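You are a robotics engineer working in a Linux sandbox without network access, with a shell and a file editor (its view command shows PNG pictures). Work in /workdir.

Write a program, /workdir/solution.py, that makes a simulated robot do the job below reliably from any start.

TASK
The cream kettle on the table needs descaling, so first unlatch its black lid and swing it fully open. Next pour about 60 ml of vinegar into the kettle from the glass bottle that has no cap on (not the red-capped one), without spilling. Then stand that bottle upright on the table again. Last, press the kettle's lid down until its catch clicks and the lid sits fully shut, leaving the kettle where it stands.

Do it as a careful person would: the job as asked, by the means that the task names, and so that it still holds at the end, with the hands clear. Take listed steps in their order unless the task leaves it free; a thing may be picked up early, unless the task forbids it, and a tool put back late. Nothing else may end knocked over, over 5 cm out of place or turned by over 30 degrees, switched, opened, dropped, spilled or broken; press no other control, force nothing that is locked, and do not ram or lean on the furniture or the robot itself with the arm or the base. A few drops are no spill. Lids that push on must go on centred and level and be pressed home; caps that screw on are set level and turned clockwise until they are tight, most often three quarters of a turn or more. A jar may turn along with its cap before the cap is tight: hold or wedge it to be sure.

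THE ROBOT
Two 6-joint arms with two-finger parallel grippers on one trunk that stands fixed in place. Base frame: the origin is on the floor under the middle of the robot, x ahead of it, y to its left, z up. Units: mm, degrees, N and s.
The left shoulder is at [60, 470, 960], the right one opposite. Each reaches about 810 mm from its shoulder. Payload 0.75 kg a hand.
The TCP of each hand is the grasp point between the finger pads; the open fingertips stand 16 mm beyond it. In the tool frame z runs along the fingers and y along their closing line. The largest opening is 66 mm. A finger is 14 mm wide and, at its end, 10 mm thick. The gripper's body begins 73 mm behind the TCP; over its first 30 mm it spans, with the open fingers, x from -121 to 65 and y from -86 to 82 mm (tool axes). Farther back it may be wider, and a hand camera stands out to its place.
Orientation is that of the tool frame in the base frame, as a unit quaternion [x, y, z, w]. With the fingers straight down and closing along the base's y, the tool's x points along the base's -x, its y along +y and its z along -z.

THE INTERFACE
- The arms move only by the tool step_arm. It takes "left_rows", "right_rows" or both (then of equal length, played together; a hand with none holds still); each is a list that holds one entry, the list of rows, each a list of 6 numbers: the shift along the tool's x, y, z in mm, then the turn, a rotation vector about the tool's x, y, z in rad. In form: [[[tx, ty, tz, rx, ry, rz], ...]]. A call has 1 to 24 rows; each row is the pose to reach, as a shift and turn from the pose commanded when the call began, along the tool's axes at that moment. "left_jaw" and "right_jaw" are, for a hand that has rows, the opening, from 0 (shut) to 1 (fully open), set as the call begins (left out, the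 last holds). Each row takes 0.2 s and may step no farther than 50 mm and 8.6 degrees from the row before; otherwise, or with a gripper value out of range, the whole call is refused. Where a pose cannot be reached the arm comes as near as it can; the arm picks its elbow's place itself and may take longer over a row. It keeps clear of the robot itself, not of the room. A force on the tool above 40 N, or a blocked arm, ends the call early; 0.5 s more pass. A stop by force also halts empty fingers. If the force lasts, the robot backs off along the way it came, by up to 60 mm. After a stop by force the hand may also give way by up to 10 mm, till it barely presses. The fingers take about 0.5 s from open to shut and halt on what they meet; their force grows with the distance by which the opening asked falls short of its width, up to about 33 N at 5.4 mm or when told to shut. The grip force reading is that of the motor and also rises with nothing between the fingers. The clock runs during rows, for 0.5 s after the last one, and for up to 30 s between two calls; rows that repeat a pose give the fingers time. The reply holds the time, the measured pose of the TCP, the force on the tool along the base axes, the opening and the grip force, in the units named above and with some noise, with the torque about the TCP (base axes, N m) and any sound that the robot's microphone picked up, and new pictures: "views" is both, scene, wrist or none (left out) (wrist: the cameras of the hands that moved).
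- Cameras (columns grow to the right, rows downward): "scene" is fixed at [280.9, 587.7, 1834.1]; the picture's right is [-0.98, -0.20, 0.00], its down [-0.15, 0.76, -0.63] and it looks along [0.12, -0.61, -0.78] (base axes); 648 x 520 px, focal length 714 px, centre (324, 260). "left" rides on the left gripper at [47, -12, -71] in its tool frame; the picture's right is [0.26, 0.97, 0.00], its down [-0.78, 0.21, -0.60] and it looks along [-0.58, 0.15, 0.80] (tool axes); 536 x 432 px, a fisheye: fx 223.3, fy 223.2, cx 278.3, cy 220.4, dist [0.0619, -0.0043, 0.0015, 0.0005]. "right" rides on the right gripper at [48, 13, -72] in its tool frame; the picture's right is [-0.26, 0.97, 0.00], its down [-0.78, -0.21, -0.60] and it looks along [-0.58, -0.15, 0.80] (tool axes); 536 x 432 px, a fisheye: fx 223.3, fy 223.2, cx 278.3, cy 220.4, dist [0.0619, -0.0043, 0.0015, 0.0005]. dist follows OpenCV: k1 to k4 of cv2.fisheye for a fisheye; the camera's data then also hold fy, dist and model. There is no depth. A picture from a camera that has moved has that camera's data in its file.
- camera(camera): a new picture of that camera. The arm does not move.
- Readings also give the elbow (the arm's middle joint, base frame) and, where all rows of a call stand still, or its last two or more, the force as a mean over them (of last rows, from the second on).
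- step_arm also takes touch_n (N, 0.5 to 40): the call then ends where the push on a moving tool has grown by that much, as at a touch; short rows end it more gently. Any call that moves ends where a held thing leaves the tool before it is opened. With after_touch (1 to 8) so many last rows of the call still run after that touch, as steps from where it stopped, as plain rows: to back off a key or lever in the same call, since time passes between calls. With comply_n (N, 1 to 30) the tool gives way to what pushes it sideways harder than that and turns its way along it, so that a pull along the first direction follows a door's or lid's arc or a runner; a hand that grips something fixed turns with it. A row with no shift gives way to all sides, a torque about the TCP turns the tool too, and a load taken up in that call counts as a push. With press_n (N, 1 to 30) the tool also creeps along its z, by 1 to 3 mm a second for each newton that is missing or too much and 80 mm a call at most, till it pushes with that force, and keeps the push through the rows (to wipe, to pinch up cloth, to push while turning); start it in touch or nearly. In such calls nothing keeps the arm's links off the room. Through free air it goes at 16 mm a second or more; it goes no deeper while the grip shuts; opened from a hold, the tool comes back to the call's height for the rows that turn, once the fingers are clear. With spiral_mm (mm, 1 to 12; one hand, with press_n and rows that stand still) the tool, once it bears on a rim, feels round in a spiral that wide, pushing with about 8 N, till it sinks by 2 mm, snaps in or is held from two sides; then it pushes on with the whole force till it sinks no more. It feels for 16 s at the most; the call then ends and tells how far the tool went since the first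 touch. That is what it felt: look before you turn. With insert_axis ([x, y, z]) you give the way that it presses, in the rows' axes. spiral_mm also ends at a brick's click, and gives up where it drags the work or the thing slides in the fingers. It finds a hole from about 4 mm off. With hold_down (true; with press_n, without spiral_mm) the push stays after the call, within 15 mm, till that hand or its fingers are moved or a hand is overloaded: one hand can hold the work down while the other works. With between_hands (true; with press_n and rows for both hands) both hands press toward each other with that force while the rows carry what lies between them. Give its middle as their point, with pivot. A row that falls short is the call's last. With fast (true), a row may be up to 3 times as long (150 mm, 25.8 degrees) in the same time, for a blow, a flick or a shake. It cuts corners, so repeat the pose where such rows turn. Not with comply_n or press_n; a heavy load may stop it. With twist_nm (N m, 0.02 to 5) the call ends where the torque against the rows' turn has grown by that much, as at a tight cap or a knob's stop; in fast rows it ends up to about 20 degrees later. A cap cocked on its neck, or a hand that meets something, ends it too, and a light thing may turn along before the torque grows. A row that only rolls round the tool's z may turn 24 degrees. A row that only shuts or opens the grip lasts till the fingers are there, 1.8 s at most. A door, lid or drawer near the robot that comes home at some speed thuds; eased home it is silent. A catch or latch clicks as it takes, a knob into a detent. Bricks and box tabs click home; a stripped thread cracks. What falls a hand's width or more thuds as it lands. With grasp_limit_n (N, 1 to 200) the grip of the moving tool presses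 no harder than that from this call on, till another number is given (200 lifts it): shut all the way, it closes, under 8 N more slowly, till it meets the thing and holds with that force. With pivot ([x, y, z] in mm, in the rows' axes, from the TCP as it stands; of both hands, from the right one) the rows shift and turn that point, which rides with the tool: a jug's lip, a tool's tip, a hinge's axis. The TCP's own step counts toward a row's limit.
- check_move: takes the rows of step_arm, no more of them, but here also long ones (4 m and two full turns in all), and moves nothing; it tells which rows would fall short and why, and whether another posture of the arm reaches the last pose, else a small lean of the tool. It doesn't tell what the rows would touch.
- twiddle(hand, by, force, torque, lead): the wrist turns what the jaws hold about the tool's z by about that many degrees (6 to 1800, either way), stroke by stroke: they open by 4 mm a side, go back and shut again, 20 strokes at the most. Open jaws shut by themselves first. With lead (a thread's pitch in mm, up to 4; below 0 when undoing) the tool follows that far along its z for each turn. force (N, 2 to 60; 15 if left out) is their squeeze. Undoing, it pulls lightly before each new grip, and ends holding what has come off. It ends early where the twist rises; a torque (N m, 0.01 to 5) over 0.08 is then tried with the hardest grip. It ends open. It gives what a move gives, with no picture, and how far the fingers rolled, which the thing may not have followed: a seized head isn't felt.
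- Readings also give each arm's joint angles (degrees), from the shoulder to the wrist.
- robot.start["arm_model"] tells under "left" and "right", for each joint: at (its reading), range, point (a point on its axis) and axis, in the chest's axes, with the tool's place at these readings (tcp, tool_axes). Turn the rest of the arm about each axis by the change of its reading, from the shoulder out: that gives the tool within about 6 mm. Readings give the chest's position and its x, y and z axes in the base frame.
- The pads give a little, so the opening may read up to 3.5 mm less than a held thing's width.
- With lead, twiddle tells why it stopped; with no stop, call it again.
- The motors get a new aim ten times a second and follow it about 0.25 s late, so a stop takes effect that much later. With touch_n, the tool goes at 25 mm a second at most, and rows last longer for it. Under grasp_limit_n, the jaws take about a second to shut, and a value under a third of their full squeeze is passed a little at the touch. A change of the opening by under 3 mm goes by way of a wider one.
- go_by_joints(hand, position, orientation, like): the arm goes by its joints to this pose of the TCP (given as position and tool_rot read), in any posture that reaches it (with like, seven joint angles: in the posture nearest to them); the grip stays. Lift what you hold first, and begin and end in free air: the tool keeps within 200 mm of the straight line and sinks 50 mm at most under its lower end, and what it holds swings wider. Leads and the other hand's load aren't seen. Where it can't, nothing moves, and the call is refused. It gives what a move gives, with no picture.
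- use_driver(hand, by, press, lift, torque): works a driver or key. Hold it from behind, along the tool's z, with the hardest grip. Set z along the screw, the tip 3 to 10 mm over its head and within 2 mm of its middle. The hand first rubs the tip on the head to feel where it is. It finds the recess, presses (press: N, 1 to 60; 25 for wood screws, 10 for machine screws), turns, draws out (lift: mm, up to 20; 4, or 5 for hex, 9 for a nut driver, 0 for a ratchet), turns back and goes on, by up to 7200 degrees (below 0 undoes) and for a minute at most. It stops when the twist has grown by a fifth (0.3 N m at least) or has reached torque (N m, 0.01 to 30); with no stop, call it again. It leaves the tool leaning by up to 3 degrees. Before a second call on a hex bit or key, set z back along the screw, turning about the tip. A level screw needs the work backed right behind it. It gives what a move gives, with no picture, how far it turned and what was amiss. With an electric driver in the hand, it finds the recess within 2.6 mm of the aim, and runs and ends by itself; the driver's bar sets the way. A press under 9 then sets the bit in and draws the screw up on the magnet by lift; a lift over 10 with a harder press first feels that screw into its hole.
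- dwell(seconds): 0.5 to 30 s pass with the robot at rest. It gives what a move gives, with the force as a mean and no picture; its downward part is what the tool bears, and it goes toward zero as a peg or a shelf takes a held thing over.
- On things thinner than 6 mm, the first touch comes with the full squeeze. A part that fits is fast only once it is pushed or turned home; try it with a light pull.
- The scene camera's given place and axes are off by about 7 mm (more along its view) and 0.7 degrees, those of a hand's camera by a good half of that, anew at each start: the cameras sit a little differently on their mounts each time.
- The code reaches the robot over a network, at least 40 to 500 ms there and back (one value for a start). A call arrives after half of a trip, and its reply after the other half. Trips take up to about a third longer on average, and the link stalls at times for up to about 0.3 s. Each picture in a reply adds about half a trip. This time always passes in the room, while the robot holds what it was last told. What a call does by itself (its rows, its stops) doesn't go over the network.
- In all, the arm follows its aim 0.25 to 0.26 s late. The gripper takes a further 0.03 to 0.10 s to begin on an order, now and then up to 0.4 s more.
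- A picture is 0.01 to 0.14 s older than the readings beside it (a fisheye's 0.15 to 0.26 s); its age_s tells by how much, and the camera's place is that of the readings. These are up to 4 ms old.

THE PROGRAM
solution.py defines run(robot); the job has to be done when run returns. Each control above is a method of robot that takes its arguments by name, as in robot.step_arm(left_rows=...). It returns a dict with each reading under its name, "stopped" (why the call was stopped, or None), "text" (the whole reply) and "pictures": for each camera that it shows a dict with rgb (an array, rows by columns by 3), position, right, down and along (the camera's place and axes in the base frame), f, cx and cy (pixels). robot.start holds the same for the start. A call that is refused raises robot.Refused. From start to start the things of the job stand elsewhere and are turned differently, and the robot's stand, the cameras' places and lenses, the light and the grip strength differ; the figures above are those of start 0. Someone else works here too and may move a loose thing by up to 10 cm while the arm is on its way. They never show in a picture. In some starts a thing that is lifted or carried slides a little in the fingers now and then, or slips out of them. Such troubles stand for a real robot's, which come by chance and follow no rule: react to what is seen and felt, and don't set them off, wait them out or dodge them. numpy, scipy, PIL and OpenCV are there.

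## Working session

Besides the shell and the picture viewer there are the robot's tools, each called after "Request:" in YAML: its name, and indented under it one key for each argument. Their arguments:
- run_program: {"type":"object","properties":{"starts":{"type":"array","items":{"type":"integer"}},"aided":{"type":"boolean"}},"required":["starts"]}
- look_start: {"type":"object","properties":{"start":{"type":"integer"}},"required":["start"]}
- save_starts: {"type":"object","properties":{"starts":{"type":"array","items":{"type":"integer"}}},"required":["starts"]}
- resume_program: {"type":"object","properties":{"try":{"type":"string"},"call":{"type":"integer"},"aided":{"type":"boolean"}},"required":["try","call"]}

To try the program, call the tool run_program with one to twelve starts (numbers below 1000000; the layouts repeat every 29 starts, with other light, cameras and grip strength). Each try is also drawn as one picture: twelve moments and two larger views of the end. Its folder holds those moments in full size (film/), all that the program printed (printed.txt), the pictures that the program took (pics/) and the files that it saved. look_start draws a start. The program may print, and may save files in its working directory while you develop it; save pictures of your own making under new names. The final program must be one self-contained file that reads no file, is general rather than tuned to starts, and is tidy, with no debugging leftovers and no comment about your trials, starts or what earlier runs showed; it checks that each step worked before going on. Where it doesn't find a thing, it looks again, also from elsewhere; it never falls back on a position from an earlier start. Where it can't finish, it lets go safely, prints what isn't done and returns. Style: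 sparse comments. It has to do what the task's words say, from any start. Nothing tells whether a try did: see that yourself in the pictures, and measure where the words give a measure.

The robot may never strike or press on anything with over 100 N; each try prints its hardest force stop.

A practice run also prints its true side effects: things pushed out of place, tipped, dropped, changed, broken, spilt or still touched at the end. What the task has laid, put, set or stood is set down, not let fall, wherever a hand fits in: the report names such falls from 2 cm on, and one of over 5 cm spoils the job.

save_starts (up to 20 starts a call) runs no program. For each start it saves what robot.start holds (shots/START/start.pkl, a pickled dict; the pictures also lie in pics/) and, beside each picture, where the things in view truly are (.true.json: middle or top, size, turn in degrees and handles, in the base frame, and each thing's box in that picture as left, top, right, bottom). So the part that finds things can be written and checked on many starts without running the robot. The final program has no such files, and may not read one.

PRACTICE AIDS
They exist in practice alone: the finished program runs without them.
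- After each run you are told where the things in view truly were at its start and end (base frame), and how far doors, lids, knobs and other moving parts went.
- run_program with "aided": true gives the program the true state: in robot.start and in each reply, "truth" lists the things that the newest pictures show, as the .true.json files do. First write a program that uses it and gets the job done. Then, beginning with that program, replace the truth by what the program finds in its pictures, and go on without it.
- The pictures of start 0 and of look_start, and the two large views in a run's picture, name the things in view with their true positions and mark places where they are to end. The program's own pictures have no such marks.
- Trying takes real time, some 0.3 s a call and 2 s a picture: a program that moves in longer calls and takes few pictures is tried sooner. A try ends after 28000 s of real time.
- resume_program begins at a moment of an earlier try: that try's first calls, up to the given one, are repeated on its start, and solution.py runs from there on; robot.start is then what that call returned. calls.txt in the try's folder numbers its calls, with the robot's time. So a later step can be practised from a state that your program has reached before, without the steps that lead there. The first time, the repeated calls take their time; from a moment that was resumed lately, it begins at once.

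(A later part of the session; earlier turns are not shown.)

```bash
cd /workdir; cat runs/009_start9/printed.txt | cut -c1-260 | head -90
```

```text
#1 FIT  Bottle merit 0.75 share 0.75 support 85 x [-0.2 -0.1 -0.9  0.   0.1 -0.1 -0.6 -0.2  0.  -1. ] setting 81.0 lid -0.0 [375.0, 137.0, 918.0] 81.0 0 [455.0, -178.0, 911.0] 0
#3 run right 36 at [ 387.4 -229.8  995.2] err [ 1.  -2.5 -0.1] [-0.4  -0.24 -0.   -0.11  0.55 -0.72] trim [ 0.2  0.1  0.   0.1 -0.3  0.4] F [1.2 0.4 8.3] open 66.2
#4 FIT  Bottle merit 0.50 share 0.54 support 52 x [-12.    3.9   3.9  -0.6   0.8  -1.7  -7.1 -16.6   0.   -0. ] setting 82.0 lid -0.0 [375.0, 137.0, 918.0] 81.0 0 [455.0, -178.0, 911.0] 0
#4 axis in tool [ 76.   -8.4 105.2] [-0.96  -0.04  -0.279]
#5 run right 4 at [ 398.5 -231.9  917.2] err [-0.5  0.   0.3] [ 0.07 -0.03  0.1   0.07 -0.17 -0.05] trim [ 0.2  0.2 -0.1  0.  -0.2  0.5] F [-0.3  2.4  8.1] open 66.2
#6 FIT  Bottle merit 0.48 share 0.49 support 38 x [ 0.5  4.6 -6.3 -0.4 -0.3  0.3  0.  -0.  -0.   0. ] setting 82.0 lid -0.0 [375.0, 137.0, 918.0] 81.0 0 [455.0, -178.0, 911.0] 0
#6 axis in tool [ 3.9 -6.3 83. ] [-0.967  0.006 -0.254]
#7 run right 2 at [ 431.6 -213.1  908.7] err [-0.3  0.9  1. ] [-0.19 -0.18 -0.06 -0.89  0.19  0.42] trim [ 0.3  0.3 -0.   0.6 -0.3  0.2] F [-9.8 -4.3  4.2] open 66.2
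#8 FIT  Bottle merit 0.43 share 0.44 support 33 x [ 1.1 -0.9 -0.5  0.   0.1  0.1  0.   0.  -0.   0. ] setting 82.0 lid -0.0 [375.0, 137.0, 918.0] 81.0 0 [455.0, -178.0, 911.0] 0
#8 axis in tool [ 3.8 -0.9 44.8] [-0.965  0.001 -0.261]
#9 run right 3 at [ 451.1 -201.3  902.7] err [ 1.  -1.4 -0.2] [-0.28  0.01 -0.01 -0.24  0.07  0.4 ] trim [ 0.5  0.3 -0.   0.7 -0.4 -0. ] F [-8.6 -6.7  5.3] open 66.2
#10 run right 1 at [ 450.4 -199.7  902.9] err [ 0.3  0.2 -0. ] [ 0.12  0.08 -0.06  0.36 -0.1  -0.26] trim [ 0.4  0.2  0.   0.5 -0.3  0.1] F [-5.4 -4.9  4.5] open 66.2
#11 FIT  Bottle merit 0.42 share 0.43 support 32 x [-1.8 -0.2  0.9 -0.  -0.1  0.1 -0.  -0.   0.   0. ] setting 82.0 lid -0.0 [375.0, 137.0, 918.0] 81.0 0 [455.0, -178.0, 911.0] 0
#11 axis in tool [ 5.9 -0.3 20.3] [-0.966 -0.    -0.258]
#12 run right 3 at [ 468.  -185.8  896.2] err [-0.6  0.6  1. ] [ 0.34 -0.13  0.09  0.83 -0.12 -0.38] trim [ 0.2  0.3 -0.  -0.  -0.3  0.4] F [-9.  -8.1  5.5] open 66.2
#13 FIT  Bottle merit 0.44 share 0.47 support 32 x [ 0.4 -0.9  0.3 -0.1 -0.6  0.4 -0.   0.   0.   0. ] setting 82.0 lid -0.0 [375.0, 137.0, 918.0] 81.0 0 [455.0, -178.0, 911.0] 0
#13 axis in tool [ 4.9 -0.2 -3.5] [-0.969  0.007 -0.247]
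#15 FIT shut Bottle merit 0.42 share 0.46 support 31 x [ 0.7 -0.1 -0.4  0.  -0.4 -0.   0.   0.   0.   0. ] setting 82.0 lid -0.0 [375.0, 137.0, 918.0] 81.0 0 [455.0, -178.0, 912.0] 0
#15 axis in tool [ 4.  -0.1 -3.9] [-0.97   0.005 -0.242]
#16 run right 5 at [ 467.4 -186.   923.2] err [ -1.5  -0.7 -13.1] [ 0.08  1.23  0.09  0.15  0.56 -0.03] trim [ 0.2 -0.4 -0.1 -0.1 -0.6  0.4] F [ -0.2  -1.7 -17.1] open 57.5
#17 run right 3 at [ 466.2 -184.   981. ] err [-1.   1.  -5.2] [ 0.13  0.48  0.05 -0.16  0.19 -0.06] trim [ 0.1 -0.7 -0.1 -0.  -0.7  0.4] F [  0.    1.2 -15.5] open 57.5
#18 run right 1 at [ 466.8 -184.8  983.6] err [-0.4  0.2 -2.6] [-0.07  0.17 -0.02 -0.61  0.36  0.39] trim [ 0.1 -0.8 -0.1  0.4 -0.9  0.2] F [  2.4   4.  -12.6] open 57.5
#19 run right 1 at [ 468.6 -186.   986.8] err [ 1.4 -1.   0.6] [-0.09  0.07 -0.08  0.49 -0.18 -0.38] trim [ 0.2 -0.9 -0.1  0.1 -0.8  0.4] F [  5.4   2.9 -11.6] open 57.5
#20 run left 16 at [ 451.5  -45.8 1106.2] err [0.3 1.4 2.6] [-0.02  0.19 -1.08  0.71  0.84 -0.4 ] trim [ 0.  -0.1  0.6 -0.4 -0.5  0.2] F [-17.7  18.4  -9. ] open 66.2
#23 up {'name': 'vinegar bottle', 'centre': [456.0, -179.0, 1004.0], 'size': [58.0, 58.0, 183.0], 'yaw': -54.0, 'tilt': 2, 'foot_top_z': [912.0, 1096.0]} taken
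#24 run right 15 at [ 465.9 -185.7  992.3] err [-0.3 -2.   7. ] [ 0.01 -0.83  0.2   0.37 -0.44  0.07] trim [ 0.2 -0.4 -0.2 -0.2 -0.6  0.4] F [ 3.3 -0.2  5.5] open 57.5
#27 60 {'name': 'vinegar bottle', 'centre': [449.0, -175.0, 1004.0], 'size': [58.0, 58.0, 183.0], 'yaw': -62.0, 'tilt': 62, 'foot_top_z': [933.0, 1075.0]} taken
#28 run right 2 at [ 465.5 -184.1  986. ] err [-0.7 -0.5  0.9] [ 0.09 -0.16  0.15  0.2  -0.19 -0.18] trim [ 0.1 -0.3 -0.3 -0.3 -0.4  0.5] F [-2.  -3.8  3.3] open 57.5
#31 66 {'name': 'vinegar bottle', 'centre': [449.0, -173.0, 997.0], 'size': [58.0, 58.0, 183.0], 'yaw': -62.0, 'tilt': 68, 'foot_top_z': [934.0, 1060.0]} taken
#32 run right 2 at [ 466.2 -184.5  985.5] err [ 0.1 -0.9  0.5] [-0.03 -0.21  0.04  0.28  0.23  0.11] trim [ 0.1 -0.1 -0.3 -0.4 -0.6  0.4] F [-3.7 -6.1  3.3] open 57.5
#35 70 {'name': 'vinegar bottle', 'centre': [449.0, -173.0, 996.0], 'size': [58.0, 58.0, 183.0], 'yaw': -64.0, 'tilt': 71, 'foot_top_z': [938.0, 1054.0]} taken
#36 run right 2 at [ 466.5 -183.2  985. ] err [0.4 0.4 0.1] [-0.04  0.08 -0.08 -0.17 -0.03 -0.1 ] trim [ 0.2 -0.2 -0.2 -0.3 -0.6  0.5] F [-2.6 -4.7  2.4] open 57.5
#39 73 {'name': 'vinegar bottle', 'centre': [449.0, -171.0, 995.0], 'size': [58.0, 58.0, 183.0], 'yaw': -66.0, 'tilt': 75, 'foot_top_z': [942.0, 1048.0]} taken
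#40 run right 2 at [ 466.5 -183.2  985.4] err [0.4 0.3 0.6] [ 0.03  0.05 -0.12  0.07 -0.1   0.06] trim [ 0.1 -0.2 -0.2 -0.4 -0.5  0.4] F [ 0.8 -1.6  3.7] open 57.5
#43 76 {'name': 'vinegar bottle', 'centre': [449.0, -171.0, 995.0], 'size': [58.0, 58.0, 183.0], 'yaw': -70.0, 'tilt': 78, 'foot_top_z': [945.0, 1044.0]} taken
#44 run right 2 at [ 465.5 -182.5  985.5] err [-0.6  1.   0.8] [-0.01 -0.01  0.06 -0.55 -0.18  0.51] trim [ 0.1 -0.2 -0.2 -0.  -0.4  0.1] F [1.1 2.6 2.6] open 57.5
#47 78 {'name': 'vinegar bottle', 'centre': [448.0, -170.0, 995.0], 'size': [58.0, 58.0, 183.0], 'yaw': -73.0, 'tilt': 80, 'foot_top_z': [948.0, 1041.0]} taken
#48 run right 2 at [ 466.3 -184.7  984.9] err [ 0.2 -1.2  0.2] [-0.03  0.03  0.09  0.16 -0.35 -0.14] trim [ 0.2 -0.2 -0.3 -0.1 -0.2  0.2] F [ 1.9 -0.4  3.8] open 57.5
#51 80 {'name': 'vinegar bottle', 'centre': [449.0, -173.0, 994.0], 'size': [58.0, 58.0, 183.0], 'yaw': -78.0, 'tilt': 82, 'foot_top_z': [950.0, 1037.0]} taken
#52 run right 2 at [ 465.8 -183.8  984.7] err [-0.3 -0.3  0.1] [-0.09 -0.3   0.09 -0.08  0.59  0.29] trim [ 0.2 -0.1 -0.3 -0.1 -0.5  0. ] F [-3.2 -0.6  2.5] open 57.5
#55 82 {'name': 'vinegar bottle', 'centre': [448.0, -171.0, 993.0], 'size': [58.0, 58.0, 183.0], 'yaw': -81.0, 'tilt': 83, 'foot_top_z': [952.0, 1034.0]} taken
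#59 later {'name': 'vinegar bottle', 'centre': [448.0, -171.0, 993.0], 'size': [58.0, 58.0, 183.0], 'yaw': -81.0, 'tilt': 83, 'foot_top_z': [952.0, 1033.0]} taken
#60 run right 21 at [ 466.3 -182.9  978.3] err [-0.9  2.1 -7.9] [ 0.2   0.87 -0.09 -0.32  0.27 -0.17] trim [ 0.1 -0.6 -0.3  0.1 -0.7  0.1] F [ -1.2   0.9 -16.8] open 57.5
#63 upright {'name': 'vinegar bottle', 'centre': [454.0, -176.0, 994.0], 'size': [58.0, 58.0, 183.0], 'yaw': -53.0, 'tilt': 2, 'foot_top_z': [901.0, 1087.0]} taken
#64 run right 7 at [ 470.4 -185.2  916.5] err [1.8 0.2 5.3] [-0.17 -0.56 -0.27 -0.27  0.34 -0.16] trim [ 0.2 -0.2 -0.1  0.3 -0.9  0.2] F [1.2 0.6 4. ] open 57.5
#65 run right 1 at [ 469.5 -185.7  913.9] err [ 0.9 -0.3  2.7] [-0.09 -0.13 -0.01 -0.01 -0.45 -0.27] trim [ 0.3 -0.2 -0.1  0.3 -0.6  0.4] F [2.6 0.3 4.7] open 57.5
#66 run right 1 at [ 468.3 -185.7  911.4] err [-0.3 -0.3  0.2] [-0.   -0.14  0.07  0.03  0.18 -0.06] trim [ 0.3 -0.1 -0.1  0.2 -0.7  0.4] F [-0.7 -2.7  1.6] open 57.5
#67 run right 1 at [ 468.1 -185.6  905. ] err [-0.4 -0.2 -1.2] [ 0.   -0.01  0.03 -0.02  0.33  0.04] trim [ 0.3 -0.1 -0.1  0.3 -0.9  0.4] F [-1.  -3.6  5. ] open 57.5
#68 FIT down Bottle merit 0.40 share 0.44 support 29 x [ 4.  -1.   3.1  0.   0.1 -0.  -0.  -0.   0.   0. ] setting 82.0 lid -0.0 [375.0, 137.0, 918.0] 81.0 0 [455.0, -178.0, 920.0] 1
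#68 axis in tool [ 8.5  0.2 -4.1] [-0.964  0.    -0.267]
#69 run right 1 at [ 467.  -185.4  905.8] err [ 0.6  0.3 -1.1] [-0.07  0.29 -0.14 -0.19 -0.19  0.22] trim [ 0.3 -0.2 -0.1  0.4 -0.8  0.3] F [ 7.1  1.9 -2.9] open 57.5
#70 FIT down Bottle merit 0.41 share 0.44 support 30 x [ 2.9 -1.   1.1 -0.  -0.4 -0.  -0.   0.   0.   0. ] setting 82.0 lid -0.0 [375.0, 137.0, 918.0] 81.0 0 [453.0, -177.0, 921.0] 1
#70 axis in tool [ 5.9  0.3 -4.4] [-0.968  0.002 -0.252]
#71 run right 1 at [ 465.2 -184.9  903.2] err [-0.3  0.2 -3.8] [ 0.09  0.61  0.    0.2  -0.45  0.02] trim [ 0.2 -0.6 -0.1  0.3 -0.5  0.3] F [ 10.2   5.  -14.7] open 57.5
#72 FIT down Bottle merit 0.43 share 0.47 support 32 x [-0.3 -0.6 -0.  -0.1 -0.9  0.2 -0.   0.  -0.   0. ] setting 82.0 lid -0.0 [375.0, 137.0, 918.0] 81.0 0 [452.0, -177.0, 919.0] 1
#72 axis in tool [ 3.2 -0.1 -3.8] [-0.969  0.005 -0.248]
#73 run right 1 at [ 463.7 -185.3  899. ] err [-1.4 -0.7 -4.7] [ 0.14  0.37  0.19  0.38  0.12 -0.11] trim [ 0.2 -0.8 -0.2  0.  -0.6  0.3] F [  2.   -0.3 -14.7] open 57.5
#74 FIT down Bottle merit 0.41 share 0.44 support 31 x [-2.  -0.8 -0.8  0.  -1.1 -0.1 -0.   0.  -0.   0. ] setting 82.0 lid -0.0 [375.0, 137.0, 918.0] 81.0 0 [451.0, -177.0, 914.0] 3
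#74 axis in tool [ 0.9 -0.  -2.9] [-0.968 -0.001 -0.252]
#75 run right 1 at [ 465.5 -183.8  900.7] err [0.9 0.1 2.2] [-0.02  0.   -0.02  0.1  -0.64 -0.06] trim [ 0.2 -0.8 -0.2 -0.  -0.2  0.4] F [ -1.5  -2.9 -13.2] open 57.5
#76 FIT down Bottle merit 0.43 share 0.46 support 31 x [-0.6 -0.2 -0.2 -0.  -0.2  0.  -0.   0.  -0.   0. ] setting 82.0 lid -0.0 [375.0, 137.0, 918.0] 81.0 0 [453.0, -176.0, 916.0] 2
#76 axis in tool [ 4.1  0.2 -4.3] [-0.969 -0.001 -0.246]
#78 run right 8 at [ 419.6 -215.4  924.8] err [0.1 0.7 2.7] [ 0.09 -0.27 -0.04  0.07 -0.12 -0.07] trim [ 0.1 -0.7 -0.1 -0.1 -0.2  0.4] F [ 9.6  6.7 -7.8] open 66.0
Traceback (most recent call last):
  File "solution.py", line 769, in run
    _run(Spy(robot))
    ~~~~^^^^^^^^^^^^
  File "solution.py", line 726, in run
    A.move(shift(0, 0, 90) @ pose(p=A.at[:3, 3]) @ pose(tool_axes(az, 40)) @ shift(0, 0, -30))
    ~~~~~~^^^^^^^^^^^^^^^^^^^^^^^^^^^^^^^^^^^^^^^^^^^^^^^^^^^^^^^^^^^^^^^^^^^^^^^^^^^^^^^^^^^^
  File "solution.py", line 663, in move
    done = self.glide(line(self.at, T, mm, deg), **options)
  File "solution.py", line 659, in glide
    raise Trouble('the %s arm cannot follow its path' % self.side)
<run_path>.Trouble: the right arm cannot follow its path
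```

```bash
cd /workdir && ls && ls src work runs && wc -l src/*.py && cat src/a_geom.py src/e_arm.py
```

```text
pics
runs
shots
solution.py
src
start0
work
runs:
003_start0
004_start0
005_start9
006_start0
006_start9
007_start9
008_start9
009_start9

src:
a_geom.py
b_vision.py
c_shapes.py
d_find.py
e_arm.py

work:
b0.png
b1.png
base.py
bundle.py
cal_f.py
cal_f2.py
cal_f3.py
cal_f4.py
cal_k.py
dev.py
e1.py
e2.py
e3.py
e4.py
e5.py
e6.py
edge.py
fing.pkl
k0.png
k1.png
kin.py
kmodel.py
kp.pkl
m0.png
m1.png
m2.png
m3.png
m4.png
m5.png
mont.py
solid.py
summ.py
t_lens.py
t_lid.py
u2.py
util.py
v.png
v2.png
view.py
  153 src/a_geom.py
  241 src/b_vision.py
  161 src/c_shapes.py
   37 src/d_find.py
   83 src/e_arm.py
  675 total
import math

import cv2
import numpy as np
from scipy.spatial.transform import Rotation

X, Y, UP = np.eye(3)


# ---- Geometry ----

def norm(v):
    v = np.asarray(v, float)
    return v / np.maximum(np.linalg.norm(v, axis=-1, keepdims=True), 1e-9)


def turn(axis, deg):
    return cv2.Rodrigues(norm(axis) * math.radians(deg))[0]


def rotvec(R):
    return Rotation.from_matrix(R).as_rotvec()


def pose(R=np.eye(3), p=(0, 0, 0)):
    T = np.eye(4)
    T[:3, :3], T[:3, 3] = R, p
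    return T


def shift(*p):
    return pose(p=p)


def nudge(x):
    return pose(cv2.Rodrigues(np.radians(x[3:6]))[0], x[:3])


def inv(T):
    return pose(T[:3, :3].T, -T[:3, :3].T @ T[:3, 3])


def apply(T, points):
    return np.asarray(points, float) @ T[:3, :3].T + T[:3, 3]


def heading(deg):
    return turn(UP, deg)[:, 0]


def bearing(v):
    return math.degrees(math.atan2(v[1], v[0]))


def gap(A, B):
    return np.linalg.norm(A[:3, 3] - B[:3, 3]), math.degrees(np.linalg.norm(rotvec(A[:3, :3].T @ B[:3, :3])))


def line(A, B, mm=30.0, deg=6.0):
    d, a = gap(A, B)
    n, w = max(1, math.ceil(max(d / mm, a / deg))), rotvec(A[:3, :3].T @ B[:3, :3])
    return [pose(A[:3, :3] @ cv2.Rodrigues(w * s)[0], A[:3, 3] + s * (B[:3, 3] - A[:3, 3]))
            for s in np.arange(1, n + 1) / n]


def spaced(points, n):
    """n points along a polyline, with their tangents."""
    points = np.asarray(points, float)
    s = np.r_[0, np.cumsum(np.linalg.norm(np.diff(points, axis=0), axis=1))]
    t, h = (np.arange(n) + 0.5) / n * s[-1], s[-1] / n / 2
    before, here, after = (np.column_stack([np.interp(t + d, s, c) for c in points.T]) for d in (-h, 0, h))
    return here, norm(after - before)


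def circle(r, z, n, lo=0.0, hi=360.0):
    """Points, tangents and outward directions of a level arc."""
    a = np.radians(lo + (np.arange(n) + 0.5) / n * (hi - lo))
    out = np.column_stack([np.cos(a), np.sin(a), 0 * a])
    return out * r + UP * z, np.cross(UP, out), out


def to_revolved(P, profile):
    """Signed distance to a solid of revolution given as (z, r) pairs."""
    r, z = np.hypot(P[..., 0], P[..., 1]), P[..., 2]
    side = r - np.interp(z, profile[:, 0], profile[:, 1])
    ends = np.maximum(profile[0, 0] - z, z - profile[-1, 0])
    return np.hypot(np.maximum(side, 0), np.maximum(ends, 0)) + np.minimum(np.maximum(side, ends), 0)


def to_polyline(P, corners):
    corners, best = np.asarray(corners, float), np.inf
    for a, b in zip(corners, corners[1:]):
        s = np.clip((P - a) @ (b - a) / ((b - a) @ (b - a)), 0, 1)
        best = np.minimum(best, ((P - a - s[..., None] * (b - a)) ** 2).sum(-1))
    return np.sqrt(best)


# ---- The arms' kinematics ----

SHOULDER = {'left': np.array([60.0, 470.0, 960.0]), 'right': np.array([60.0, -470.0, 960.0])}
UPPER, FORE, HAND = (60.0, 300.0), 300.0, 200.0
LOW = np.array([-175, -104, 2, -175, -105, -175.0])
HIGH = np.array([175, 70, 178, 175, 126, 175.0])
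SIGNS = {'left': np.array([-1, 1, 1, -1, 1, -1.0]), 'right': np.ones(6)}
LEVEL = turn(Y, 90)


def tool_axes(azimuth, dip, roll=0.0):
    """Fingers point along the azimuth, dipped below the horizon; unrolled, the camera is underneath."""
    return turn(UP, azimuth) @ turn(Y, dip) @ LEVEL @ turn(UP, roll)


def forward(side, q):
    """Tool pose, elbow and wrist for six joint angles."""
    R = turn(UP, q[0]) @ turn(Y, q[1])
    elbow = SHOULDER[side] + R @ [UPPER[0], 0, UPPER[1]]
    R = R @ turn(Y, q[2] - 90)
    wrist = elbow + R[:, 0] * FORE
    R = R @ turn(X, q[3]) @ turn(Y, q[4]) @ turn(X, q[5])
    return pose(R @ LEVEL, wrist + R[:, 0] * HAND), elbow, wrist


def postures(side, T, spare=0.0):
    """The joint angles, elbow up and that far within their ranges, that reach a tool pose."""
    w = T[:3, 3] - HAND * T[:3, 2] - SHOULDER[side]
    out, d, upper = math.hypot(w[0], w[1]), np.linalg.norm(w), math.hypot(*UPPER)
    if not 60 < d < upper + FORE - 0.5:
        return []
    lean = math.degrees(math.atan2(*UPPER))
    a0 = bearing(w)
    a1 = math.degrees(math.atan2(out, w[2]) - math.acos((upper ** 2 + d * d - FORE ** 2) / (2 * upper * d))) - lean
    a2 = 180 - math.degrees(math.acos((upper ** 2 + FORE ** 2 - d * d) / (2 * upper * FORE))) + lean
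    M = (turn(UP, a0) @ turn(Y, a1 + a2 - 90)).T @ T[:3, :3] @ LEVEL.T
    found = []
    for s in (1, -1):
        wrist = np.degrees([math.atan2(s * M[1, 0], -s * M[2, 0]), s * math.acos(min(max(M[0, 0], -1), 1)),
                            math.atan2(s * M[0, 1], s * M[0, 2])])
        q = np.array([a0, a1, a2, *wrist])
        if np.all(q > LOW + spare) and np.all(q < HIGH - spare):
            found.append(q)
    return found


def follow(side, path, q, spare=0.0, jump=40.0):
    """Joint angles along a path of poses, or None where the arm cannot follow it smoothly."""
    qs = []
    for T in path:
        options = [o for o in postures(side, T, spare) if np.abs(o - q).max() < jump]
        if not options:
            return None
        q = options[0]
        qs.append(q)
    return np.array(qs)


# ---- Driving an arm ----

class Trouble(Exception):
    pass


class Arm:
    """Moves so that the readings, not the commands, follow a path: it allows for sag and joint friction."""

    def __init__(self, robot, side):
        self.robot, self.side, self.heard = robot, side, ''
        self.read(robot.start)
        self.aim, self.home = self.at.copy(), self.q.copy()
        self.trim, self.drag = np.zeros(6), np.zeros(6)
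        pic = robot.start['pictures'][side]
        self.given = inv(self.at) @ View(pic).body
        self.mount = fit_mount(side, pic, self.opening)[0]

    def read(self, reply):
        side = self.side
        self.at = pose(Rotation.from_quat(reply[side + '_tool_rot']).as_matrix(), reply[side + '_position'])
        self.q = np.delete(reply[side + '_joint angles'], 2) * SIGNS[side]
        self.q = min(postures(side, self.at, -3) + [self.q + 0.5], key=lambda q: np.abs(q - self.q).sum())
        self.opening, self.force = reply[side + '_opening'], np.array(reply[side + '_wrist_force'])
        self.heard += reply['text']

    def send(self, aims, opening=None, **options):
        """Command these poses. Returns False if the move was cut short."""
        rows, last = [], self.aim
        for T in aims:
            rows += line(last, T, 48, 8.3)[:-1] + [T]
            last = T
        if opening is not None:
            options[self.side + '_jaw'] = min(opening / 66, 1.0)
        for i in range(0, len(rows), 24):
            steps = [inv(self.aim) @ T for T in rows[i:i + 24]]
            options[self.side + '_rows'] = [[[float(v) for v in (*D[:3, 3], *rotvec(D[:3, :3]))] for D in steps]]
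            reply = self.robot.step_arm(**options)
            self.read(reply)
            self.aim = rows[i:i + 24][-1]
            if reply['stopped'] or 'out of reach' in reply['text']:
                trace('STOPPED', reply['stopped'], reply['text'][:300])
                self.aim = self.at.copy()
                return False
        return True

    def run(self, qs, **options):
        """Follow a path of joint angles."""
        aims, last = [], self.q
        for q in qs:
            self.drag, last = np.clip(self.drag + (q - last) / 0.3, -1, 1), q
            out = np.linalg.norm((forward(self.side, q)[2] - SHOULDER[self.side])[:2])
            friction, sag = np.array([0.05, 0.0021 * out, 0.35, 0.1, 0.25, 0.1]), Y[:2] * 0.004 * (out - 150)
            ahead = q + self.trim + friction * self.drag - np.r_[sag, 0, 0, 0, 0]
            aims.append(forward(self.side, np.clip(ahead, LOW + 0.5, HIGH - 0.5))[0])
        done = self.send(aims + aims[-1:], **options)
        if done:
            self.trim = np.clip(self.trim + 0.6 * np.clip(last - self.q, -1.5, 1.5), -4, 4)
        trace('run', self.side, len(qs), 'at', self.at[:3, 3].round(1), 'err', (self.at - forward(self.side, last)[0])[:3, 3].round(1), (self.q - last).round(2), 'trim', self.trim.round(1), 'F', self.force, 'open', self.opening)
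        return done

    def glide(self, path, **options):
        qs = follow(self.side, path, self.q)
        if qs is None:
            raise Trouble('the %s arm cannot follow its path' % self.side)
        return self.run(qs, **options)

    def move(self, T, mm=22.0, deg=5.0, within=None, **options):
        done = self.glide(line(self.at, T, mm, deg), **options)
        for _ in range(5 if within else 0):
            if not done or gap(self.at, T)[0] < within:
                break
            done = self.glide([T])
        return done

    def grip(self, opening, rows=5, **options):
        return self.send([self.aim] * rows, opening, **options)

    def look(self):
        pic = self.robot.camera(camera=self.side)['pictures'][self.side]
        return hand_view(pic, View(pic).body @ inv(self.given), self.mount, self.opening)
```

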